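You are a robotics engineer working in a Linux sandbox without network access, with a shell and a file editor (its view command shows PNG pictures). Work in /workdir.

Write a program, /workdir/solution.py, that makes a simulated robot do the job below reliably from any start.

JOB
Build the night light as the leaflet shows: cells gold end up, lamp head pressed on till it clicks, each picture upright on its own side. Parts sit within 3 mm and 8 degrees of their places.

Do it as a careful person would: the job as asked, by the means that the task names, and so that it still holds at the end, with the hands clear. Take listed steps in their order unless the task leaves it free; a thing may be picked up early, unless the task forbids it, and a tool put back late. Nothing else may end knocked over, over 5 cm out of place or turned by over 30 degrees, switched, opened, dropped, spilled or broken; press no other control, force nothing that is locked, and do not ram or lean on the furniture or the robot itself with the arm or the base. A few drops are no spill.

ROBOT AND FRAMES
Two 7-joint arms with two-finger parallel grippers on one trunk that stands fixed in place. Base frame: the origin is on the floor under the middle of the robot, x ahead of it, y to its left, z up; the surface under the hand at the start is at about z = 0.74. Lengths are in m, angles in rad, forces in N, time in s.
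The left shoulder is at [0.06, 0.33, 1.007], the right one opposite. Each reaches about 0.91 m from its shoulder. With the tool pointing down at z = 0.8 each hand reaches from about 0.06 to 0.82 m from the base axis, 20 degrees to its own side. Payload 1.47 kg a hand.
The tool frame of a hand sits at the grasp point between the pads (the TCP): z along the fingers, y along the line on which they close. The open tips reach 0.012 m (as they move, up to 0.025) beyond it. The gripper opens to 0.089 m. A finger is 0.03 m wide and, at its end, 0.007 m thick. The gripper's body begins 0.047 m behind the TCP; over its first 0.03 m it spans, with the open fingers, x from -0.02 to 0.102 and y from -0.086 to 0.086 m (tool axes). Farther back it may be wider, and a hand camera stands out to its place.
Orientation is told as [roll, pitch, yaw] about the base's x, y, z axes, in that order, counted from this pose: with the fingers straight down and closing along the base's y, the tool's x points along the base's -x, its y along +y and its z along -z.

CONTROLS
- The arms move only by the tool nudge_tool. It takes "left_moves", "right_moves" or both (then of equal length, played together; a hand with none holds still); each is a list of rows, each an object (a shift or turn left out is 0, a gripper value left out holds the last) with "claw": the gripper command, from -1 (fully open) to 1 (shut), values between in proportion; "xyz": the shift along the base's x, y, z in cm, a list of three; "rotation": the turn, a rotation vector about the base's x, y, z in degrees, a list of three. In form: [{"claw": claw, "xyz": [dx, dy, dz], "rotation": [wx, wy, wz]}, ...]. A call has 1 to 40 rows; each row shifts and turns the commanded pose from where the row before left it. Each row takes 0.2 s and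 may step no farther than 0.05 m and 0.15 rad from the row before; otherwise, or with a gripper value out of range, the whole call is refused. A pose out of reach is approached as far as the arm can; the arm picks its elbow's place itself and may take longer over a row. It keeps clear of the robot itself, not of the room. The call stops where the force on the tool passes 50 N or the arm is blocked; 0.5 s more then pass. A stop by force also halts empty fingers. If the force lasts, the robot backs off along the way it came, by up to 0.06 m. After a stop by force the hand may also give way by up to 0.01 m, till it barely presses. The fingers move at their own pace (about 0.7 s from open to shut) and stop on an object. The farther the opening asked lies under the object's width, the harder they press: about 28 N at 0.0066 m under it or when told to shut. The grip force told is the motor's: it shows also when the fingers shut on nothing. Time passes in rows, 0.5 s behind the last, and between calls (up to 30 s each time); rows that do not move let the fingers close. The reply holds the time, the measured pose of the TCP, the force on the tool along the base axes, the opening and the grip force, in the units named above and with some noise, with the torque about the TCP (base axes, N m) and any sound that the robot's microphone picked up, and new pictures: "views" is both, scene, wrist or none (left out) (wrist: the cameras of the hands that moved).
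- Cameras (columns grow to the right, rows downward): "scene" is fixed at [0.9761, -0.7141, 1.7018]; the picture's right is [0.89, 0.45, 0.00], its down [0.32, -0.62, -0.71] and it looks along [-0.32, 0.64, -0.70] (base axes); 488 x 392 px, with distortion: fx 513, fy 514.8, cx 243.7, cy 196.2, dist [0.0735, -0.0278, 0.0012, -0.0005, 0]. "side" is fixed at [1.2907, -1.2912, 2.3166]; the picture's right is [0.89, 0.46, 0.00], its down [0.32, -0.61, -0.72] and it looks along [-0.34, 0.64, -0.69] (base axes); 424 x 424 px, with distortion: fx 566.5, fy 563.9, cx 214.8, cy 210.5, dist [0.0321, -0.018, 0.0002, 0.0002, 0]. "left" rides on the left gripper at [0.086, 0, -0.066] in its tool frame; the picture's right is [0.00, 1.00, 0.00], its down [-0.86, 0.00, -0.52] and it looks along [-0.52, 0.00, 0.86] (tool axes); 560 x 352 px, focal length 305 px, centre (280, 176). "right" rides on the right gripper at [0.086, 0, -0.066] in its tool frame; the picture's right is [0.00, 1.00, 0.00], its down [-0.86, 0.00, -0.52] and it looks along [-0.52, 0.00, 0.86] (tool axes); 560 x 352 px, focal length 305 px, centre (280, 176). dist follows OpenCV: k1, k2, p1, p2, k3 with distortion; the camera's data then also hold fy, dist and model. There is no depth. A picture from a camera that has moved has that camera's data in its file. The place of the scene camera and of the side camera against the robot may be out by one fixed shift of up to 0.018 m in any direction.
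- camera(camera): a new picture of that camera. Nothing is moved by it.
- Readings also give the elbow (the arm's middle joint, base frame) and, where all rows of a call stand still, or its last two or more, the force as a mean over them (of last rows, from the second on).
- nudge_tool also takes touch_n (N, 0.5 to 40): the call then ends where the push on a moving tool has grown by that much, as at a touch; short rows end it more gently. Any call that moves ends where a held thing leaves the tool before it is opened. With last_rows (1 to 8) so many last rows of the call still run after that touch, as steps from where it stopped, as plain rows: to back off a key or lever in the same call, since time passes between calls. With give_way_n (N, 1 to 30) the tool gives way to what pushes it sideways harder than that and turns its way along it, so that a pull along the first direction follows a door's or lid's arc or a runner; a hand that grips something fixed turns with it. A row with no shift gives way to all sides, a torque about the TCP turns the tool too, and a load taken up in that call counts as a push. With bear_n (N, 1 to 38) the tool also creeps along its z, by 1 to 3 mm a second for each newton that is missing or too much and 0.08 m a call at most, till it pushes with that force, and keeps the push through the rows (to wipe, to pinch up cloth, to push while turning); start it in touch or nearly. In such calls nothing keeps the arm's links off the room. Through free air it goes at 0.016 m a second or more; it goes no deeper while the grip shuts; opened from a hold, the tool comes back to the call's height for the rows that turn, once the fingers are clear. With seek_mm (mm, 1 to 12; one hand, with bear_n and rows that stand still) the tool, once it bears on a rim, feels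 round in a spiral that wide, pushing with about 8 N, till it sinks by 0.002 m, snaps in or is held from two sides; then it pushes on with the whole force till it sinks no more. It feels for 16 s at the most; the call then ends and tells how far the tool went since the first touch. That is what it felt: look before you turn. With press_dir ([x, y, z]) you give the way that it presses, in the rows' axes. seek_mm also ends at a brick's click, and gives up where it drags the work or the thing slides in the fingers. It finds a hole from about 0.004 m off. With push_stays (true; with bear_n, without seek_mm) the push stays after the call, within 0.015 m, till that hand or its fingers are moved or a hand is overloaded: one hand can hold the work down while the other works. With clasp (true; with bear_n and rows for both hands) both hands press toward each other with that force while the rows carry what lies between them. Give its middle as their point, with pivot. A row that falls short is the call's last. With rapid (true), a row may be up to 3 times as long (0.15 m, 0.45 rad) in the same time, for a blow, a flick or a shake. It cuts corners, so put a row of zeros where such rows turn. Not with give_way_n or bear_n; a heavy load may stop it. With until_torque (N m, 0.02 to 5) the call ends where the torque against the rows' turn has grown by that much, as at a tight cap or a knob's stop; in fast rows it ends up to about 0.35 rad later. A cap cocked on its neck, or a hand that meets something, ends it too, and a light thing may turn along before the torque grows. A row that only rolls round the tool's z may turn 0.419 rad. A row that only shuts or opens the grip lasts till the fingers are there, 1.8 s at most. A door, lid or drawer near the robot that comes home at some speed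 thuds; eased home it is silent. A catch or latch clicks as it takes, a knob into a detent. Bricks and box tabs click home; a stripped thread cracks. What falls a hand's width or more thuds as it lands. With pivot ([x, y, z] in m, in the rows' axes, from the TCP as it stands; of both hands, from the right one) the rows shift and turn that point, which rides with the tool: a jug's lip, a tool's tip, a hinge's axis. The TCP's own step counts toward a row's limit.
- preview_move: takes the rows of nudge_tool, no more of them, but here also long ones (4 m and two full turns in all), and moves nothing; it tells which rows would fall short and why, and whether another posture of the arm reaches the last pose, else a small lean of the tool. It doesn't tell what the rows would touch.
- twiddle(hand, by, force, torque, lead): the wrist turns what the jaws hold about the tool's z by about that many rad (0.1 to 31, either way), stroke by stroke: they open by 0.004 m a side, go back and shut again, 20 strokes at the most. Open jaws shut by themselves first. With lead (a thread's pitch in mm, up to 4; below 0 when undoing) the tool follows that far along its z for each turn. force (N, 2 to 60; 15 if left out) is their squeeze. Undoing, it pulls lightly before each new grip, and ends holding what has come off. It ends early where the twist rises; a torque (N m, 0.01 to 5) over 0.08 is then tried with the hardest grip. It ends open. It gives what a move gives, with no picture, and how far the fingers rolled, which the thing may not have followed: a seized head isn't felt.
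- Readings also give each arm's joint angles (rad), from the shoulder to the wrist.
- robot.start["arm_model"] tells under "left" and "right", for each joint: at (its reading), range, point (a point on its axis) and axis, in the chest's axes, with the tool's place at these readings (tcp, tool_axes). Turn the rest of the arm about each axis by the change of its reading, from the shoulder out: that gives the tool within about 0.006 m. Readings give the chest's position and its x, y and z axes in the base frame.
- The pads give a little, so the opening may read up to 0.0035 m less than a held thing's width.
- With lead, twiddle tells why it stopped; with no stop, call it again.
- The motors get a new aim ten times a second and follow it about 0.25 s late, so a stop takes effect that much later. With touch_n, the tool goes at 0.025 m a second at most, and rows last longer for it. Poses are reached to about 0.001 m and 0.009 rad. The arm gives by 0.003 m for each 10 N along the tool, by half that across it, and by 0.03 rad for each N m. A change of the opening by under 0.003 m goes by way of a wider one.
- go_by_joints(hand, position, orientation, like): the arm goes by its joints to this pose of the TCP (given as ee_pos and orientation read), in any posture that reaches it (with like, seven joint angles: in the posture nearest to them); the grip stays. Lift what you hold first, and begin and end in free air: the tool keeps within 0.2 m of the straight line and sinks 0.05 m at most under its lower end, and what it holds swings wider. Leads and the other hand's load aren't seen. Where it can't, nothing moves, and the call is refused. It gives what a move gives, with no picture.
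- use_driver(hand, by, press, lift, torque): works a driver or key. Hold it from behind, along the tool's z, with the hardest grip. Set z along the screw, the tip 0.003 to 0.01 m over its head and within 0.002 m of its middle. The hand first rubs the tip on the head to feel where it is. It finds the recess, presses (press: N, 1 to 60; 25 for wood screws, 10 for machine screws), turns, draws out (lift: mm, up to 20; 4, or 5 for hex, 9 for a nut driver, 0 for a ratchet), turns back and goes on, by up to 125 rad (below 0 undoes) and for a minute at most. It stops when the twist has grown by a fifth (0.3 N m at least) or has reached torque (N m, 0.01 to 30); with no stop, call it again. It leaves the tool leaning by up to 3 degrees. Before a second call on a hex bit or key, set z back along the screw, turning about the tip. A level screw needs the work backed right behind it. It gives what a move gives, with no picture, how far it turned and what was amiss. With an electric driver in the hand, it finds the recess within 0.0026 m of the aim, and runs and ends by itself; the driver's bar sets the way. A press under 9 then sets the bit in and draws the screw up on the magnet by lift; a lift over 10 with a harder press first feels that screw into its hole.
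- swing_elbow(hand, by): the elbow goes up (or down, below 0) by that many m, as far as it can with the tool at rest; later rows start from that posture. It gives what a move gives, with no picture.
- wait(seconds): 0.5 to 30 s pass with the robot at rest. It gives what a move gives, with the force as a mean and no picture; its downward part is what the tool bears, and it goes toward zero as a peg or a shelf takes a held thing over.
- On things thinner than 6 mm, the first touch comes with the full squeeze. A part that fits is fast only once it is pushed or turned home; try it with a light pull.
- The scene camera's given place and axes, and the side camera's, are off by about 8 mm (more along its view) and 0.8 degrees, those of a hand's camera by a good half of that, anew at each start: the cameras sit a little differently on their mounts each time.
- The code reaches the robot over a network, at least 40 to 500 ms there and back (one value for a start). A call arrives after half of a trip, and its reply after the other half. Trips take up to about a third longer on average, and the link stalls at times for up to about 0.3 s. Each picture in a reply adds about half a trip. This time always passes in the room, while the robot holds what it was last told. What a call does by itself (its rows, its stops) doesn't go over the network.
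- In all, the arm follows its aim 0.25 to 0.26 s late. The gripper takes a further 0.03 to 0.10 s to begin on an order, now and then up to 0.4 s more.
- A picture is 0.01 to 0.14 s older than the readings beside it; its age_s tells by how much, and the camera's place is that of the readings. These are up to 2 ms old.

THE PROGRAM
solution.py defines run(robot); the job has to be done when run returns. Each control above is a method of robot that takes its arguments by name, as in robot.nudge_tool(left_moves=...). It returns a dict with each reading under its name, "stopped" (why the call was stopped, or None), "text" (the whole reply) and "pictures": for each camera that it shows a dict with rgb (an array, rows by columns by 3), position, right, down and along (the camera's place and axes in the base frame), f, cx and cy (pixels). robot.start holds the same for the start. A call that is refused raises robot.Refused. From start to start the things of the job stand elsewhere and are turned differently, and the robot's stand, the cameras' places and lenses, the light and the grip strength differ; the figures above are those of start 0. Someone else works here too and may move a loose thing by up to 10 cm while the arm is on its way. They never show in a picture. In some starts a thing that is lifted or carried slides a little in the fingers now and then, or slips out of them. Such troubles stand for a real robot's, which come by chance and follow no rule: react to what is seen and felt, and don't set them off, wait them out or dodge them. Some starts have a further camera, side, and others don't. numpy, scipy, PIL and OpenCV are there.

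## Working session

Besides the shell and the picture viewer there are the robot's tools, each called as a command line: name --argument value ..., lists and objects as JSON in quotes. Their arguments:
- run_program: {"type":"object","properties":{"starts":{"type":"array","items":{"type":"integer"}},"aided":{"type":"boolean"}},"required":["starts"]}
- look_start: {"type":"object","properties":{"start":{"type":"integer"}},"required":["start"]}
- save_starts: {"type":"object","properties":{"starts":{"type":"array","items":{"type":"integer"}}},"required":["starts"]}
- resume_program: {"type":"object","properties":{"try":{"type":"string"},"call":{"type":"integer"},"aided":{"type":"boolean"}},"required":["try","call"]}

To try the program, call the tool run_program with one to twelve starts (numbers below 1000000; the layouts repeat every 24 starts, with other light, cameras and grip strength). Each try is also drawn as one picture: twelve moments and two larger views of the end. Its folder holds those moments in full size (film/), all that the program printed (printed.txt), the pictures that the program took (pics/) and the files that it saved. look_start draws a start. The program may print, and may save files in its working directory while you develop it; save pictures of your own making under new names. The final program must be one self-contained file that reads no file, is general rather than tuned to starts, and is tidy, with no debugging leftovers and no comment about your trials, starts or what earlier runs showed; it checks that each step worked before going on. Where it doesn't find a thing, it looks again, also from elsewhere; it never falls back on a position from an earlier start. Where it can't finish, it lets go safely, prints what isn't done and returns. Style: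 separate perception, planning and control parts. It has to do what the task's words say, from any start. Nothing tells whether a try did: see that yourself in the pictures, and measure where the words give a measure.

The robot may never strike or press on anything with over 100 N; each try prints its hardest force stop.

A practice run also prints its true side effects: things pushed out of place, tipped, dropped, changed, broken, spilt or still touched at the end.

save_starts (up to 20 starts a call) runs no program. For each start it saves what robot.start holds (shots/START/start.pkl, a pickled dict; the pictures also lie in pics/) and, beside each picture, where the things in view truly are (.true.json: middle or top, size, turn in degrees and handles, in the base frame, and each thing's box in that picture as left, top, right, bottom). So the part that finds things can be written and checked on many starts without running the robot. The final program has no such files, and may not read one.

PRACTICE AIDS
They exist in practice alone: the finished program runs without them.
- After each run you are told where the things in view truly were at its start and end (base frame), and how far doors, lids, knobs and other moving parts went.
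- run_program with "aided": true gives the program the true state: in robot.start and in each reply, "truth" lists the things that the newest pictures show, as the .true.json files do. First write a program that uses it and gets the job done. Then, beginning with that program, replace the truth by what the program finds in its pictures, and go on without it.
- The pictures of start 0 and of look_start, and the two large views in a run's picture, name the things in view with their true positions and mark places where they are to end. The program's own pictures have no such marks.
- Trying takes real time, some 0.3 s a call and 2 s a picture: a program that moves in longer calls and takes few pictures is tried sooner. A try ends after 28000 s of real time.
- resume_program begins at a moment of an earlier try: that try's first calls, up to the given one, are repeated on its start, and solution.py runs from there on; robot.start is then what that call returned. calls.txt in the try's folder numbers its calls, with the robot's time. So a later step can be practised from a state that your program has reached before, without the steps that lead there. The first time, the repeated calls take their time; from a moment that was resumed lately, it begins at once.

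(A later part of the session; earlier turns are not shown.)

```bash
cd /workdir && cat src/a_head.py src/b_kit.py
```

```text
"""Builds the night light kit as its leaflet shows.

The file has five parts: geometry, the kit's shapes, perception (finding the
parts in the hand cameras' pictures), planning (arm, grasp and path) and
control (moves, grips and the steps of the job).
"""
import functools
import itertools

import cv2
import numpy as np
from scipy.spatial.transform import Rotation

MM = 0.001
HANDS = ("left", "right")
X, Y, Z = np.eye(3)


# ----------------------------------------------------------------------------
# Geometry: poses are 4 x 4 matrices
# ----------------------------------------------------------------------------

def pose(position=(0, 0, 0), rotation=None):
    T = np.eye(4)
    T[:3, 3] = position
    if rotation is not None:
        T[:3, :3] = rotation
    return T


def turn(vector):
    return cv2.Rodrigues(np.asarray(vector, float))[0]


def turn_vector(R):
    return Rotation.from_matrix(R).as_rotvec()


def upright(x, y, z, yaw=0.0):
    return pose((x, y, z), turn(Z * yaw))


def about(point, vector):
    """The turn about an axis through that point."""
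    R = turn(vector)
    return pose(point - R @ point, R)


def inverse(T):
    return pose(-T[:3, :3].T @ T[:3, 3], T[:3, :3].T)


def rigid(T):
    """The pose without the rounding errors that it has gathered."""
    return None if T is None else pose(T[:3, 3], Rotation.from_matrix(T[:3, :3]).as_matrix())


def apply(T, points):
    return np.asarray(points) @ T[:3, :3].T + T[:3, 3]


def shifted(T, shift):
    T = T.copy()
    T[..., :3, 3] += shift
    return T


def yaw_of(T):
    return np.arctan2(T[1, 0] - T[0, 1], T[0, 0] + T[1, 1])


def lean_of(T):
    return np.arccos(np.clip(T[2, 2], -1, 1))


def wrap(angle, period=2 * np.pi):
    return (angle + period / 2) % period - period / 2


def unit(v):
    return v / np.maximum(np.linalg.norm(v, axis=-1, keepdims=True), 1e-12)


def norm(v):
    return np.linalg.norm(v, axis=-1)


# ----------------------------------------------------------------------------
# The kit: shapes (in mm, origin at the foot) and the places of its parts
# ----------------------------------------------------------------------------

TABLE = 0.74                # each hand's height error against it is measured
CORNERS = ((-1, -1), (1, -1), (1, 1), (-1, 1))
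NO_SOLIDS = np.zeros(0, [("frame", float, (4, 4)), ("half", float, 3), ("round", bool)])


class Shape:
    """Solids that hide and obstruct, edges to fit, and coloured spots to search for."""

    def __init__(self, period=2 * np.pi):
        self.period = period    # turn about z after which it looks the same; 0 if round
        self.solids, self.hulls, self.spots = NO_SOLIDS, [], []
        self.points, self.tangents = np.zeros((0, 3)), np.zeros((0, 3))

    def box(self, xs, ys, zs, slope=0.0, is_round=False):
        low, high = np.array([xs, ys, zs], float).T * MM
        frame = pose(rotation=turn(X * slope)) @ pose((low + high) / 2)
        self.solids = np.append(self.solids, np.array((frame, np.abs(high - low) / 2, is_round), NO_SOLIDS.dtype))

    def cylinder(self, radius, zs):
        self.box((-radius, radius), (-radius, radius), zs, is_round=True)

    def edge(self, points, tangents):
        self.points = np.vstack([self.points, np.asarray(points) * MM])
        self.tangents = np.vstack([self.tangents, unit(tangents)])

    def line(self, a, b, spacing=3.0):
        a, b = np.array(a, float), np.array(b, float)
        count = max(2, int(round(norm(b - a) / spacing)))
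        self.edge(a + np.outer((np.arange(count) + 0.5) / count, b - a), np.tile(b - a, (count, 1)))

    def rectangle(self, x, y, half_x, half_y, z, trim, spacing=3.0):
        for side in (-1, 1):
            self.line((x - half_x + trim, y + side * half_y, z), (x + half_x - trim, y + side * half_y, z), spacing)
            self.line((x + side * half_x, y - half_y + trim, z), (x + side * half_x, y + half_y - trim, z), spacing)

    def circle(self, x, y, radius, z, count):
        points = ring(radius, z, count)
        self.edge(points + (x, y, 0), np.cross(Z, points))

    def outline(self, points):
        """A convex piece that is known by its outline."""
        self.hulls.append(np.asarray(points, float) * MM)

    def turned(self, profile):
        self.outline(np.vstack([ring(radius, z, 48) for radius, z in profile]))

    def spot(self, colour, points):
        self.spots.append((colour, np.asarray(points, float).reshape(-1, 3) * MM))

    def at(self, T):
        return placed(self.solids, T)

    def surface(self):
        points = []
        for frame, half, is_round in self.solids:
            spacing = 4 * MM if half.max() < 0.1 else 12 * MM
            cloud = grid(*[np.linspace(-1, 1, int(2 * h / spacing) + 2) for h in half])
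            cloud = cloud[np.abs(cloud).max(1) == 1]
            if is_round:
                cloud[:, :2] = unit(cloud[:, :2]) * np.abs(cloud[:, :2]).max(1, keepdims=True)
            points.append(apply(frame, cloud * half))
        return np.vstack(points)


def placed(solids, T):
    solids = solids.copy()
    solids["frame"] = T @ solids["frame"]
    return solids


def symmetries(shape):
    """The turns about z that leave a shape looking the same."""
    return np.array([upright(0, 0, 0, yaw) for yaw in np.arange(0, 6.28, shape.period or np.pi / 12)])


def ring(radius, z, count):
    angles = np.arange(count) * 2 * np.pi / count
    return np.c_[radius * np.cos(angles), radius * np.sin(angles), np.full(count, float(z))]


def grid(xs, ys, zs):
    return np.array(list(itertools.product(xs, ys, zs)), float)


def border(half_x, half_y, z, count=4):
    along = np.linspace(-1, 1, count)
    return np.unique(np.vstack([grid(along, (-1, 1), [1]), grid((-1, 1), along, [1])]), axis=0) * (half_x, half_y, z)


def base_shape():
    s = Shape(np.pi / 2)
    s.box((-61, 61), (-61, 61), (0, 20))
    s.cylinder(23, (20, 30))
    s.cylinder(18.5, (30, 38))
    s.rectangle(0, 0, 61, 61, 20, 8, 4)
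    for a, b in CORNERS:
        s.rectangle(47 * a, 47 * b, 5.8, 5.8, 20, 1.5, 2)
    for a in (-1, 1):
        s.circle(8.6 * a, 0, 7.5, 38, 20)
    s.spot("walnut", np.vstack([grid((-30, 0, 30), (-53, 53), [20]), grid((-53, 53), (-30, 0, 30), [20]),
                                border(35, 35, 20, 3)]))
    s.spot("black", ring(11, 38, 8))
    s.spot("table", border(75, 75, 8))
    return s


def tray_shape():
    s = Shape()
    s.box((-60, 60), (-80, 80), (0, 18))
    s.rectangle(0, 0, 60, 80, 18, 10, 4)
    s.spot("beech", np.vstack([border(52, 72, 18, 5), grid([0], (-55, -28, 0, 28, 55), [18])]))
    s.spot("table", border(74, 94, 8))
    return s


def rack_shape():
    s = Shape(np.pi)
    s.box((-55, 55), (-80, 80), (0, 30))
    s.rectangle(0, 0, 55, 80, 30, 10, 4)
    s.spot("beech", border(48, 73, 30, 5))
    s.spot("table", border(70, 95, 10))
    return s


def cell_shape():
    s = Shape(0)
    s.cylinder(7, (0, 48.5))
    s.turned([(6.6, 0), (7.1, 0.7), (7.1, 47.8), (6.7, 48.5)])
    s.turned([(2.5, 48.5), (2.5, 50)])
    s.circle(0, 0, 7.1, 32.2, 20)
    s.circle(0, 0, 6.8, 48.5, 20)
    s.spot("gold", ring(4.8, 48.5, 6))
    return s


def post_shape():
    """Origin at the shoulder over the tenon; the grooves face +x and +y."""
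    s, half = Shape(), 8.8
    s.box((-9, 9), (-9, 9), (0, 110))
    s.box((-5, 5), (-5, 5), (-13, 0))
    s.cylinder(3.8, (110, 119))
    s.turned([(3.4, 110.3), (3.4, 116.8), (2, 119)])
    s.rectangle(0, 0, 5, 5, -12.5, 1, 1.3)
    for a, b in CORNERS:
        s.line((a * half, b * half, 2), (a * half, b * half, 108), 6)
    for order, side in itertools.product(([0, 1, 2], [1, 0, 2]), (-1, 1)):
        for ends, spacing in ((((half, 2.15, 8), (half, 2.15, 108)), 8), (((half, 3, 110), (half, 8, 110)), 1.5),
                              (((-half, 0, 110), (-half, 8, 110)), 1.5), (((half, 6, 0), (half, 8, 0)), 1),
                              (((-half, 6, 0), (-half, 8, 0)), 1)):
            s.line(*(np.array(ends) * (1, side, 1))[:, order], spacing)
    s.spot("walnut", border(6.3, 6.3, 110, 2))
    s.spot("beech", (0, 0, 119))
    return s


def panel_shape(colour):
    s = Shape(np.pi)
    s.box((-42, 42), (-1.5, 1.5), (0, 109))
    s.outline(grid((-42, 42), (-1.5, 1.5), (0, 109)))
    for x, z in itertools.product((-42, 42), (0, 109)):
        s.line((x, -1.1, z), (x, 1.1, z), 0.5)
    s.spot(colour, grid((-30, -15, 0, 15, 30), [0], (101, 106)))
    return s


def lamp_shape():
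    s = Shape(0)
    s.cylinder(23, (0, 63))
    s.turned([(22.9, 0), (22.9, 50.4), (20, 58.1), (14, 62)])
    s.spot("milk", np.vstack([ring(13, 58, 8), [(0, 0, 60)], ring(10, 35, 4)]))
    s.spot("table", ring(38, 35, 12))
    return s


def frame_shape():
    s = Shape(np.pi / 2)
    for side in (-1, 1):
        s.box((-61, 61), (30 * side, 61 * side), (0, 11))
        s.box((30 * side, 61 * side), (-30, 30), (0, 11))
    s.rectangle(0, 0, 61, 61, 11, 8, 4)
    s.rectangle(0, 0, 30, 30, 11, 3, 3)
    for a, b in CORNERS:
        s.circle(47 * a, 47 * b, 4, 11, 10)
    s.spot("walnut", np.vstack([grid((-30, 0, 30), (-53, -38, 38, 53), [11]),
                                grid((-53, -38, 38, 53), (-30, 0, 30), [11])]))
    s.spot("table", np.vstack([border(18, 18, 5, 3), border(73, 73, 5, 3)]))
    return s


def roof_shape():
    s = Shape(np.pi / 2)
    s.box((-42, 42), (-42, 42), (10, 14))
    s.box((-29, 29), (-29, 29), (0, 20))
    s.box((-17, 17), (-17, 17), (20, 28))
    s.cylinder(8.7, (28, 47))
    s.outline(np.vstack([grid((-42, 42), (-42, 42), (10.4, 13.1)), grid((-10, 10), (-10, 10), [30])]))
    s.turned([(8.7, 30.3), (8.7, 45), (7.2, 46.5)])
    s.spot("red", np.vstack([border(36, 36, 16), border(25, 25, 22, 3)]))
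    s.spot("gold", ring(2.5, 46, 3))
    s.spot("table", border(52, 52, 6))
    return s


def leaflet_shape():
    """Origin at the middle of its front edge."""
    s, slope = Shape(), np.radians(60)
    sheet = turn(X * slope).T
    s.box((-212, 212), (0, 307), (-12, 0), slope=slope)
    s.box((-212, 212), (120, 200), (0, 180))
    for a, b in (((-210, 0), (210, 0)), ((-210, 0), (-210, 305)), ((210, 0), (210, 305)), ((-210, 305), (210, 305))):
        s.line((*a, 0) @ sheet, (*b, 0) @ sheet, 12)
    for side in (-1, 1):
        s.line((102 + 34 * side, 20, 0) @ sheet, (102 + 34 * side, 80, 0) @ sheet, 5)
        s.line((72, 50 + 34 * side, 0) @ sheet, (132, 50 + 34 * side, 0) @ sheet, 5)
    s.spot("print", np.vstack([grid((84, 120), (32, 50, 68), [0]), grid((-120, -103, -86), (45, 70), [0]),
                               grid((-175, -152, -130), [218], [0])]) @ sheet)
    s.spot("paper", np.vstack([grid((-185, -155, -50, 0, 50, 155, 185), (25, 70), [0]),
                               grid((-105, 0, 105), (130, 230), [0])]) @ sheet)
    return s


def seat(x, y, z, quarters=0):
    return upright(x * MM, y * MM, z * MM, quarters * np.pi / 2)


PANEL_COLOURS = {"star": "yellow", "cloud": "green", "moon": "blue", "cat": "pink"}

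# Where the holders keep the parts.
TRAY_CELLS = [seat(x, -55, 6) for x in (-30, 30)]
TRAY_POSTS = [seat(-30, 0, 19), seat(30, 0, 19), seat(-30, 55, 19, -1), seat(30, 55, 19, 1)]
RACK_SLOTS = [seat(0, y, 6) for y in (-60, -20, 20, 60)]

# Where the leaflet puts them on the base, whose red tab points to -y.
BASE_TAB = grid((-6, 0, 6), [-63.3], [13]) * MM
CELL_PLACES = [seat(x, 0, 20) for x in (-8.6, 8.6)]
LAMP_PLACE = seat(0, 0, 30)
POST_PLACES = [seat(47 * a, 47 * b, 20, k) for k, (a, b) in enumerate(CORNERS)]
PANEL_PLACES = {"star": seat(-47, 0, 20, 3), "cloud": seat(0, 47, 20, 2),
                "moon": seat(47, 0, 20, 1), "cat": seat(0, -47, 20, 0)}
FRAME_PLACE = seat(0, 0, 130)
ROOF_PLACE = seat(0, 0, 131)


class Thing:
    """A body in the room. With a parent it rides on that, at the pose local."""

    def __init__(self, name, shape, local=None, parent=None):
        self.name, self.shape = name, shape
        self.kind = name.split()[-1]
        self.parent, self.children, self.last_seen = None, [], None
        self.attach(parent, local)

    def attach(self, parent, local):
        if self.parent:
            self.parent.children.remove(self)
        self.parent, self.local = parent, rigid(local)
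        if parent:
            parent.children.append(self)

    def lose(self):
        if self.pose is not None:
            self.last_seen = self.pose
        self.attach(None, None)

    @property
    def pose(self):
        if self.parent is None:
            return self.local
        return None if self.parent.pose is None else self.parent.pose @ self.local

    @pose.setter
    def pose(self, T):
        self.local = rigid(T if self.parent is None else inverse(self.parent.pose) @ T)

    @property
    def root(self):
        return self.parent.root if self.parent else self

    def family(self):
        """Itself and all that rides on it, each with its pose relative to it."""
        members = [(self, np.eye(4))]
        for child in self.children:
            members += [(thing, child.local @ T) for thing, T in child.family()]
        return members

    def solids(self):
        return self.shape.at(self.pose)

    def top(self):
        return max(apply(thing.pose, thing.shape.surface)[:, 2].max() for thing, _ in self.family())


def solids_of(things):
    return np.concatenate([NO_SOLIDS] + [thing.solids() for thing in things], dtype=NO_SOLIDS.dtype)


class Kit:
    """All things of the job. A pose of None means not found yet."""

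    def __init__(self):
        self.base = Thing("base", base_shape())
        self.tray = Thing("post holder", tray_shape())
        self.rack = Thing("panel holder", rack_shape())
        self.lamp = Thing("lamp", lamp_shape())
        self.frame = Thing("top frame", frame_shape())
        self.roof = Thing("roof", roof_shape())
        self.leaflet = Thing("leaflet", leaflet_shape())
        self.cells = [Thing("cell", cell_shape(), T, self.tray) for T in TRAY_CELLS]
        self.posts = [Thing("post", post_shape(), T, self.tray) for T in TRAY_POSTS]
        self.panels = {name: Thing(name + " panel", panel_shape("picture"), T, self.rack)
                       for name, T in zip(PANEL_COLOURS, RACK_SLOTS)}
        self.loose = [self.base, self.tray, self.rack, self.frame, self.roof, self.lamp, self.leaflet]
        self.things = self.loose + self.cells + self.posts + list(self.panels.values())

    def known(self):
        return [thing for thing in self.things if thing.pose is not None]

    def steps(self):
        """The leaflet's steps, each with its parts and their places on the base."""
        panels, places = [self.panels[name] for name in PANEL_PLACES], list(PANEL_PLACES.values())
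        return [(self.cells, CELL_PLACES), ([self.lamp], [LAMP_PLACE]), (self.posts, POST_PLACES),
                (panels[:2], places[:2]), (panels[2:], places[2:]),
                ([self.frame], [FRAME_PLACE]), ([self.roof], [ROOF_PLACE])]


def finger_reach(gap):
    """How far the fingertips stand out beyond the TCP at this opening."""
    return np.interp(gap, (0, 0.02, 0.044, 0.067, 0.089), (0.025, 0.0248, 0.023, 0.0187, 0.012))


@functools.cache
def finger_shape(gap, opening=None):
    """The fingers in the tool frame; with an opening, the room that they take from gap up to that."""
    s, tip, inner, outer = Shape(), finger_reach(gap) / MM, gap / 2 / MM, (opening or gap) / 2 / MM
    for side in (-1, 1):
        s.box((-15.5, 15.5), (side * inner, side * (outer + 6.5)), (tip - 48, tip))
        s.box((-11, 11), (side * inner, side * (outer + 13)), (tip - 38, tip - 12))
        s.box((-14, 14), (side * inner, side * (outer + 21)), (tip - 56, tip - 37))
    return s


@functools.cache
def hand_shape(gap):
    """The hand without its fingers, in the tool frame."""
    s, link = Shape(), 52 + 34 * gap / 0.089
    s.box((-20, 29), (-50, 50), (-80, -44))
    s.box((-31, 35), (-50, 50), (-147, -80))
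    s.cylinder(42, (-290, -147))
    s.box((-8, 8), (-link, link), (-86, -32))
    s.box((69, 111), (-14, 14), (-98, -58))
    s.box((35, 80), (-6, 6), (-124, -88))
    s.box((-58, -31), (-26, 26), (-119, -76))
    return s
```

```bash
cd /workdir && cat src/c_see.py
```

```text
# ----------------------------------------------------------------------------
# Perception
# ----------------------------------------------------------------------------

CAMERA_MOUNT = pose((0.0863, 0, -0.066), np.array([[0, 1, 0], [-0.8557, 0, -0.5174], [-0.5174, 0, 0.8557]]).T)

# Mean and spread of log(G), log(R/G) and log(B/G), each against the table's.
COLOURS = {
    "table": [((-0.12, 0.005, -0.008), (0.26, 0.025, 0.025))],
    "paper": [((-0.08, 0.07, -0.07), (0.2, 0.035, 0.03))],
    "milk": [((0.25, 0.1, -0.1), (0.2, 0.04, 0.04))],
    "walnut": [((-0.8, 0.34, -0.235), (0.24, 0.06, 0.06))],
    "beech": [((-0.27, 0.26, -0.295), (0.27, 0.04, 0.05))],
    "black": [((-1.6, 0.08, -0.01), (0.65, 0.09, 0.07))],
    "red": [((-0.95, 0.82, -0.12), (0.3, 0.15, 0.08)), ((-0.35, 0.48, -0.02), (0.3, 0.14, 0.06))],
    "print": [((-1.35, 0.65, -0.17), (0.35, 0.25, 0.1))],
    "gold": [((-0.15, 0.28, -0.8), (0.42, 0.07, 0.22))],
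    "yellow": [((-0.05, 0.19, -0.6), (0.35, 0.04, 0.1))],
    "green": [((-0.25, -0.25, -0.21), (0.4, 0.06, 0.05))],
    "blue": [((-0.65, -0.17, 0.38), (0.35, 0.08, 0.08))],
    "pink": [((-0.17, 0.32, -0.01), (0.35, 0.06, 0.06))],
}
COLOURS["picture"] = [model for colour in PANEL_COLOURS.values() for model in COLOURS[colour]]


class Camera:
    """What is learnt about a hand camera: how it sits on its mount, and how its arm's readings are off."""

    def __init__(self):
        self.error = np.zeros(9)    # shift and turn on the mount, shift in the room
        self.calibrated = False

    @property
    def offset(self):
        return self.error[6:]


class View:
    """One picture of a hand camera."""

    def __init__(self, picture, camera, gap):
        axes = np.c_[picture["right"], picture["down"], picture["along"]]
        self.stated = pose(picture["position"], Rotation.from_matrix(axes).as_matrix())
        self.camera, self.finger_shape = camera, finger_shape(gap)
        self.focal = picture["f"]
        self.centre = np.array([picture["cx"], picture["cy"]]) - 0.5
        self.image = cv2.GaussianBlur(picture["rgb"].astype(np.float32), (0, 0), 0.6)
        self.size = np.array(self.image.shape[1::-1])
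        self.tints, self.level = self.against_table()
        self.cache = {}

    def against_table(self):
        """Colours as logarithms relative to the table, which is the commonest pale grey."""
        log = np.log(cv2.GaussianBlur(self.image, (0, 0), 0.8) + 4)
        tints = np.dstack([log[..., 1], log[..., 0] - log[..., 1], log[..., 2] - log[..., 1]])
        few = tints[::3, ::3].reshape(-1, 3)
        pale = few[(np.abs(few[:, 1]) < 0.17) & (np.abs(few[:, 2]) < 0.17)]
        if len(pale) < 100:
            pale = few
        pale = pale[pale[:, 0] > np.percentile(pale[:, 0], 90) - 0.55]
        grey = np.median(pale, axis=0)
        for _ in range(4):
            cooler = pale[:, 1] - pale[:, 2] < grey[1] - grey[2] + 0.03
            grey = np.median(pale[cooler], axis=0)
        return tints - grey.astype(np.float32), float(np.exp(grey[0]))

    @property
    def pose(self):
        error = self.camera.error
        return shifted(self.stated @ pose(error[:3], turn(error[3:6])), error[6:])

    @property
    def tool(self):
        return shifted(self.stated @ inverse(CAMERA_MOUNT), self.camera.offset)

    def project(self, points):
        local = apply(inverse(self.pose), points)
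        return local[..., :2] / np.maximum(local[..., 2:], 0.01) * self.focal + self.centre

    def inside(self, pixels, margin=3):
        return np.all((pixels > margin) & (pixels < self.size - 1 - margin), axis=-1)

    def fingers(self):
        return self.finger_shape.at(self.tool)

    def likeness(self, colour):
        """For each pixel, from 0 to 1, how well it suits the colour."""
        if colour not in self.cache:
            distance = np.min([(((self.tints - np.float32(mean)) / np.float32(spread)) ** 2).sum(-1)
                               for mean, spread in COLOURS[colour]], axis=0)
            self.cache[colour] = 1 / (1 + (distance / 8) ** 2)
        return self.cache[colour]

    def slopes(self, blur):
        """The structure tensor of the colour image, with gradients relative to the table's brightness."""
        if blur not in self.cache:
            image = cv2.GaussianBlur(self.image, (0, 0), blur) * (max(blur, 1.0) / self.level)
            gx, gy = (cv2.Sobel(image, cv2.CV_32F, *order, scale=1 / 8) for order in ((1, 0), (0, 1)))
            self.cache[blur] = np.dstack([(gx * gx).sum(-1), (gx * gy).sum(-1), (gy * gy).sum(-1)])
        return self.cache[blur]


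def lookup(image, pixels, method=cv2.INTER_LINEAR):
    flat = np.float32(pixels).reshape(-1, 2)
    padded = np.resize(flat, (-(-max(len(flat), 1) // 1024), 1024, 2))
    values = cv2.remap(image, padded, None, method)
    return values.reshape(-1, *image.shape[2:])[:len(flat)].reshape(*pixels.shape[:-1], *image.shape[2:])


def hidden(points, eye, solids, grow):
    """Which points a solid, grown by that much, hides from the eye."""
    if not len(points) or not len(solids):
        return np.zeros(len(points), bool)
    middle = points.mean(0)
    sight, away = middle - eye, solids["frame"][:, :3, 3] - eye
    aside = norm(away - np.outer(np.clip(away @ sight / (sight @ sight), 0, 1), sight))
    solids = solids[aside < norm(solids["half"]) + norm(points - middle).max() + 2 * abs(grow)]
    R, centre, size = solids["frame"][:, :3, :3], solids["frame"][:, None, :3, 3], solids["half"][:, None] + grow
    start, ray = (points - centre) @ R, (eye - points) @ R
    ray[np.abs(ray) < 1e-9] = 1e-9
    first, second = (-size - start) / ray, (size - start) / ray
    enter, leave = np.minimum(first, second).max(-1), np.maximum(first, second).min(-1)
    start, ray, is_round = start[..., :2], ray[..., :2], solids["round"][:, None]
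    a, b = (ray ** 2).sum(-1), (start * ray).sum(-1)
    root = np.sqrt(np.maximum(b * b - a * ((start ** 2).sum(-1) - size[..., 0] ** 2), 0))
    enter = np.where(is_round, np.maximum(enter, (-b - root) / a), enter)
    leave = np.where(is_round, np.minimum(leave, (-b + root) / a), leave)
    return ((leave > np.maximum(enter, 0)) & (enter < 1)).any(0)


def outline_samples(view, corners):
    """Points and directions along the outline of a convex piece as the view sees it."""
    pixels = view.project(corners)
    order = cv2.convexHull(np.float32(pixels), returnPoints=False)[:, 0]
    order = np.r_[order, order[0]]
    way = np.r_[0, np.cumsum(norm(np.diff(pixels[order], axis=0)))]
    count = int(np.clip(way[-1] / 4, 10, 200))
    at = (np.arange(count) + 0.5) * way[-1] / count
    side = np.searchsorted(way, at) - 1
    a, b = corners[order[side]], corners[order[side + 1]]
    share = (at - way[side]) / (way[side + 1] - way[side])
    near, far = (np.maximum(apply(inverse(view.pose), p)[:, 2], 0.01) for p in (a, b))
    share = share * near / (share * near + (1 - share) * far)
    return a + share[:, None] * (b - a), unit(b - a)


class Eyes:
    """Finds and measures the kit's things in views."""

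    def __init__(self, kit):
        self.kit = kit

    # What should be visible

    def in_sight(self, view, thing, points, own=True):
        """Which of the thing's points are in the picture and not hidden."""
        eye = view.pose[:3, 3]
        seen = view.inside(view.project(points))
        others = solids_of(other for other in self.kit.known() if other is not thing)
        ahead = points + unit(eye - points) * 2 * MM
        for solids, grow, start in ((view.fingers(), 1.5 * MM, points), (others, 0.4 * MM, ahead),
                                    (thing.solids() if own else NO_SOLIDS, -0.4 * MM, points)):
            seen[seen] = ~hidden(start[seen], eye, solids, grow)
        return seen

    def edges(self, view, thing, family=True):
        """Visible edge points of a thing and the edges' normals in the picture."""
        points, tangents = [np.zeros((0, 3))], [np.zeros((0, 3))]
        for member in [m for m, _ in thing.family()] if family else [thing]:
            T, shape = member.pose, member.shape
            groups = [(apply(T, shape.points), shape.tangents @ T[:3, :3].T, True)]
            groups += [(*outline_samples(view, apply(T, hull)), False) for hull in shape.hulls]
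            for p, t, own in groups:
                seen = self.in_sight(view, member, p, own)
                points.append(p[seen])
                tangents.append(t[seen])
        points, tangents = np.vstack(points), np.vstack(tangents)
        along = unit(view.project(points + tangents * 1e-4) - view.project(points))
        return points, np.c_[along[:, 1], -along[:, 0]]

    # What the pictures show there

    @staticmethod
    def measure(view, points, normals, reach):
        """For each edge point, how many pixels along its normal the picture's edge lies, and how strong that is."""
        steps = np.arange(-np.ceil(reach) - 1, np.ceil(reach) + 1.01, 0.5)
        line = view.project(points)[:, None] + normals[:, None] * steps[:, None]
        along = np.c_[-normals[:, 1], normals[:, 0]][:, None]
        profile = sum(lookup(view.image, line + k * along, cv2.INTER_CUBIC) for k in (-1, 0, 1)) / 3
        slope = norm(profile[:, 2:] - profile[:, :-2]) / view.level
        before, here, after = slope[:, :-2], slope[:, 1:-1], slope[:, 2:]
        steps = steps[2:-2]
        merit = np.where((here >= before) & (here > after), np.sqrt(here) * np.exp(-0.5 * (steps / reach) ** 2), 0)
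        pick = np.arange(len(points)), merit.argmax(1)
        fine = 0.25 * (before[pick] - after[pick]) / np.minimum(before[pick] - 2 * here[pick] + after[pick], -1e-6)
        return steps[pick[1]] + np.clip(fine, -0.3, 0.3), np.where(merit[pick] > 0, here[pick], 0)

    def support(self, views, thing, family=True):
        """The share of the visible edge that the pictures confirm, and the number of points."""
        good = count = 0
        for view in views:
            points, normals = self.edges(view, thing, family)
            shift, strength = self.measure(view, points, normals, 2)
            slack = 1.1 if view.camera.calibrated else 2.5
            good += np.sum((np.abs(shift) < slack) * np.clip(strength / 0.05 - 0.4, 0, 1))
            count += len(points)
        return good / max(count, 1), count

    def colour_match(self, views, thing, colour=None):
        """How well the thing's own spots have their colour (or the one given); None if they are out of sight."""
        values = []
        for view in views:
            for own_colour, points in thing.shape.spots:
                if own_colour != "table":
                    points = apply(thing.pose, points)
                    points = points[self.in_sight(view, thing, points, own=False)]
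                    values += list(lookup(view.likeness(colour or own_colour), view.project(points)))
        return float(np.mean(values)) if len(values) >= 3 else None

    # Fitting

    def scan(self, views, thing, frame, spans, blur, caution=0.001):
        """Moves the thing to the best of a grid of shifts and turns, given in that frame.

        caution: how many edge points each millimetre or degree of change has to gain.
        """
        trials = np.array(list(itertools.product(*spans)), float)
        turns = Rotation.from_rotvec(trials[:, 3:]).as_matrix().astype(np.float32)
        score = np.zeros(len(trials))
        for view in views:
            points, normals = self.edges(view, thing)
            thin = slice(None, None, len(points) // 250 + 1)
            local, (nx, ny) = np.float32(apply(inverse(frame), points[thin])), np.float32(normals[thin].T)
            moved = local @ turns.transpose(0, 2, 1) + np.float32(trials[:, None, :3])
            xx, xy, yy = np.moveaxis(lookup(view.slopes(blur), view.project(apply(frame, moved))), -1, 0)
            across = np.maximum(xx * nx * nx + 2 * xy * nx * ny + yy * ny * ny, 0)
            slope = np.sqrt(across) * across / (xx + yy + 1e-9)
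            score += (slope / (slope + 0.04)).sum(1) * (len(points) / max(len(local), 1))
        best = trials[np.argmax(score - caution * (norm(trials[:, :3]) / MM + np.degrees(norm(trials[:, 3:]))))]
        thing.pose = frame @ pose(best[:3], turn(best[3:])) @ inverse(frame) @ thing.pose

    def fit(self, views, priors, cameras=None, reaches=(3, 2, 1.5, 1.5), family=True):
        """Least-squares fit of things' poses (and cameras' errors) to the edges in the views.

        priors: for each thing its likeliest pose, a frame, and six spreads of shift and turn in that frame.
        cameras: for each camera to be calibrated its nine spreads.
        """
        cameras = cameras or {}
        spread = np.maximum(np.concatenate([p[2] for p in priors.values()] + list(cameras.values())), 1e-7)
        first = dict(zip(cameras, range(6 * len(priors), len(spread), 9)))
        for reach in reaches:
            state = []
            for thing, (likeliest, frame, _) in priors.items():
                D = inverse(frame) @ thing.pose @ inverse(likeliest) @ frame
                state += [D[:3, 3], turn_vector(D[:3, :3])]
            state = np.concatenate(state + [camera.error for camera in cameras])
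            rows, shifts, trust = [], [], []
            for view, (k, (thing, (_, frame, _))) in itertools.product(views, enumerate(priors.items())):
                points, normals = self.edges(view, thing, family)
                shift, strength = self.measure(view, points, normals, reach)
                eye = view.pose
                local = apply(inverse(eye), points)
                pull = np.c_[normals, -(normals * local[:, :2]).sum(1) / local[:, 2]] * view.focal / local[:, 2:]
                room = pull @ eye[:3, :3].T
                own = room @ frame[:3, :3]
                row = np.zeros((len(points), len(spread)))
                row[:, 6 * k:6 * k + 6] = np.c_[own, np.cross(apply(inverse(frame), points) - state[6 * k:6 * k + 3], own)]
                if view.camera in first:
                    row[:, first[view.camera]:first[view.camera] + 9] = -np.c_[pull, np.cross(local, pull), room]
                rows.append(row * spread)
                shifts.append(shift)
                trust.append(np.clip(strength / 0.08 - 0.25, 0, 1))
            rows, shifts, trust = np.vstack(rows), np.concatenate(shifts), np.concatenate(trust)
            step = np.zeros(len(spread))
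            for width in (0.5, 0.3, 0.22, 0.22):
                weight = trust / (1 + ((shifts - rows @ step) / (width * reach)) ** 2) / 0.8 ** 2
                step = np.linalg.solve(rows.T @ (rows * weight[:, None]) + np.eye(len(step)),
                                       rows.T @ (weight * shifts) - state / spread)
            state = state + step * spread
            for k, (thing, (likeliest, frame, _)) in enumerate(priors.items()):
                change = state[6 * k:6 * k + 6]
                thing.pose = frame @ pose(change[:3], turn(change[3:])) @ inverse(frame) @ likeliest
            for camera, k in first.items():
                camera.error = state[k:k + 9]

    @staticmethod
    def on_table(thing):
        """The prior of a thing that stands on the table."""
        return thing.pose, thing.pose, np.array([0.01, 0.01, 0, 0, 0, 0.1 if thing.shape.period else 0])

    def locate(self, views, thing, within=6 * MM, turned=0.09):
        """Measures a thing on the table whose place is roughly known."""
        for shift, angle, blur in ((within, turned, 1.6), (within / 3, turned / 3, 0.8)):
            shifts = np.linspace(-shift, shift, 9)
            angles = np.linspace(-angle, angle, 7) if thing.shape.period else [0]
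            self.scan(views, thing, thing.pose, [shifts, shifts, [0], [0], [0], angles], blur)
        self.fit(views, {thing: self.on_table(thing)})

    def in_hand(self, view, part, pads):
        """Measures how a held part sits between the pads, and returns the support for that.

        It mostly slides along its own z. Other changes count only if they explain the picture clearly better.
        """
        before = part.pose
        across = pads[:3, 1]
        along = unit(before[:3, 2] - across * (across @ before[:3, 2])) if abs(across @ before[:3, 2]) < 0.7 else pads[:3, 2]
        frame = pose(pads[:3, 3], np.c_[np.cross(across, along), across, along])
        slides, best = np.arange(-18, 12, 0.5) * MM, (-1, before)
        for shifts, angles, spread, handicap in (
                ([0], [0], (0.0004, 0.0003, 0.001, 0.003, 0.002, 0.005), 0),
                (np.arange(-6, 6.1) * MM, np.arange(-0.2, 0.21, 0.0125), (0.001, 0.0005, 0.001, 0.02, 0.02, 0.01), 0.12)):
            part.pose = before
            self.scan([view], part, frame, [shifts, [0], slides[::1 + bool(handicap)], [0], angles, [0]], 0.8, 0.35)
            self.fit([view], {part: (part.pose, frame, np.array(spread))}, reaches=(3, 2, 1.5))
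            support = self.support([view], part)[0]
            if support - handicap > best[0]:
                best = support, part.pose
            if support > 0.8:
                break
        support, part.pose = best
        return support

    def height_in_place(self, views, part):
        """How far a part stands above its place, and the support for that."""
        seated = part.pose
        self.scan(views, part, seated, [[0], [0], np.arange(0, 36) * MM, [0], [0], [0]], 0.8, 0.35)
        spread = np.array([0.0005, 0.0005, 0.0005, 0.01, 0.01, 0.01 if part.shape.period else 0])
        self.fit(views, {part: (part.pose, part.pose, spread)})
        return (part.pose - seated)[2, 3], self.support(views, part)[0]

    def confidence(self, views, thing):
        """From 0 to 1, how surely the views show the thing where it is thought to be; None if they can't tell."""
        edge, count = self.support(views, thing)
        matches = [self.colour_match(views, member) for member, _ in thing.family()]
        riders = [match for match in matches[1:] if match is not None]
        matches = [match for match in [matches[0], np.mean(riders) if riders else None] if match is not None]
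        return None if count < 20 or not matches else float(np.sqrt(edge * np.mean(matches)))

    # Searching

    def candidates(self, views, thing, centre, radius, count=4):
        """Upright poses near centre at which the colours suit the thing, best first."""
        cell, pad = 4 * MM, 66 if thing is self.kit.leaflet else 34
        size = 2 * int(radius / cell) + 1
        steps = (np.arange(size + 2 * pad) - pad - size // 2) * cell
        ground = np.dstack(np.meshgrid(centre[0] + steps, centre[1] + steps, indexing="ij") + (np.zeros((len(steps),) * 2),))
        spots = {}
        for member, T in thing.family():
            for colour, points in member.shape.spots:
                spots.setdefault(colour, []).extend(apply(T, points))
        layers = {}

        def layer(colour, height):
            if (colour, height) not in layers:
                total, weight = 0.15, 0.5
                for view in views:
                    pixels = view.project(ground + Z * (TABLE + height * 2 * cell))
                    clear = lookup(self.clear_of_fingers(view), pixels)
                    total, weight = total + clear * lookup(view.likeness(colour), pixels), weight + clear
                layers[colour, height] = total / weight
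            return layers[colour, height]

        yaws = np.arange(0, max(thing.shape.period, 0.01), np.radians(7.5))
        scores = np.ones((len(yaws), size, size), np.float32)
        shares = {colour: np.sqrt(len(points)) for colour, points in spots.items()}
        for k, yaw in enumerate(yaws):
            for colour, points in spots.items():
                cells = np.round(apply(upright(0, 0, 0, yaw), points) / (cell, cell, 2 * cell)).astype(int)
                mean = sum(layer(colour, h)[pad + i:pad + i + size, pad + j:pad + j + size] for i, j, h in cells) / len(cells)
                scores[k] *= mean ** (shares[colour] / sum(shares.values()))
        found = []
        for _ in range(count):
            k, i, j = np.unravel_index(np.argmax(scores), scores.shape)
            found.append(upright(*ground[pad + i, pad + j, :2], TABLE, yaws[k]))
            alike = np.abs(wrap(yaws - yaws[k], max(thing.shape.period, 0.01))) < 0.3
            scores[alike, max(i - 3, 0):i + 4, max(j - 3, 0):j + 4] = 0
        return found

    @staticmethod
    def clear_of_fingers(view):
        if "clear" not in view.cache:
            mask = np.ones(view.size[::-1], np.float32)
            for frame, half, _ in view.fingers():
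                corners = view.project(apply(frame, grid(*[(-1, 1)] * 3) * (half + 2 * MM)))
                cv2.fillConvexPoly(mask, cv2.convexHull(np.int32(np.clip(corners, -2000, 2000))), 0)
            view.cache["clear"] = mask
        return view.cache["clear"]

    def search(self, views, thing, centre, radius):
        """Looks for a thing on the table. Leaves it at the best pose and returns the confidence in that."""
        results = []
        for candidate in self.candidates(views, thing, centre, radius):
            thing.pose = candidate
            self.locate(views, thing, within=9 * MM, turned=0.12)
            results.append((self.confidence(views, thing) or 0.0, thing.pose))
            if results[-1][0] > 0.8:
                break
        confidence, thing.pose = max(results, key=lambda result: result[0])
        return confidence

    # Telling like things apart

    def find_tab(self, views):
        """Turns the base's model so that its red tab is where the pictures show it."""
        base, scores = self.kit.base, []
        poses = base.pose @ symmetries(base.shape)
        for base.pose in poses:
            points = apply(base.pose, BASE_TAB)
            red = np.concatenate([lookup(view.likeness("red"), view.project(points[self.in_sight(view, base, points)]))
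                                  for view in views])
            scores.append(red.sum() / (len(red) + 1) + self.support(views, base)[0])
        log("tab", scores)
        base.pose = poses[np.argmax(scores)]

    def sort_panels(self, views):
        """Names the panels by their colours."""
        panels = list(self.kit.panels.values())
        match = np.array([[self.colour_match(views, panel, colour) or 0 for panel in panels] for colour in PANEL_COLOURS.values()])
        order = max(itertools.permutations(range(4)), key=lambda order: match[range(4), order].sum())
        log("colours", match[range(4), order])
        for (name, colour), k in zip(PANEL_COLOURS.items(), order):
            self.kit.panels[name] = panels[k]
            panels[k].name, panels[k].shape = name + " panel", panel_shape(colour)

    def find_grooves(self, views, post, presumed=15):
        """Turns a post's model so that its grooves are where the pictures show them."""
        scores, poses = [], [post.pose @ seat(0, 0, 0, quarters) for quarters in range(4)]
        for post.pose in poses:
            support, count = self.support(views, post)
            scores.append((support - 0.65) * count + presumed * (not scores))
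        log("grooves", np.round(scores))
        post.pose = poses[np.argmax(scores)]
```

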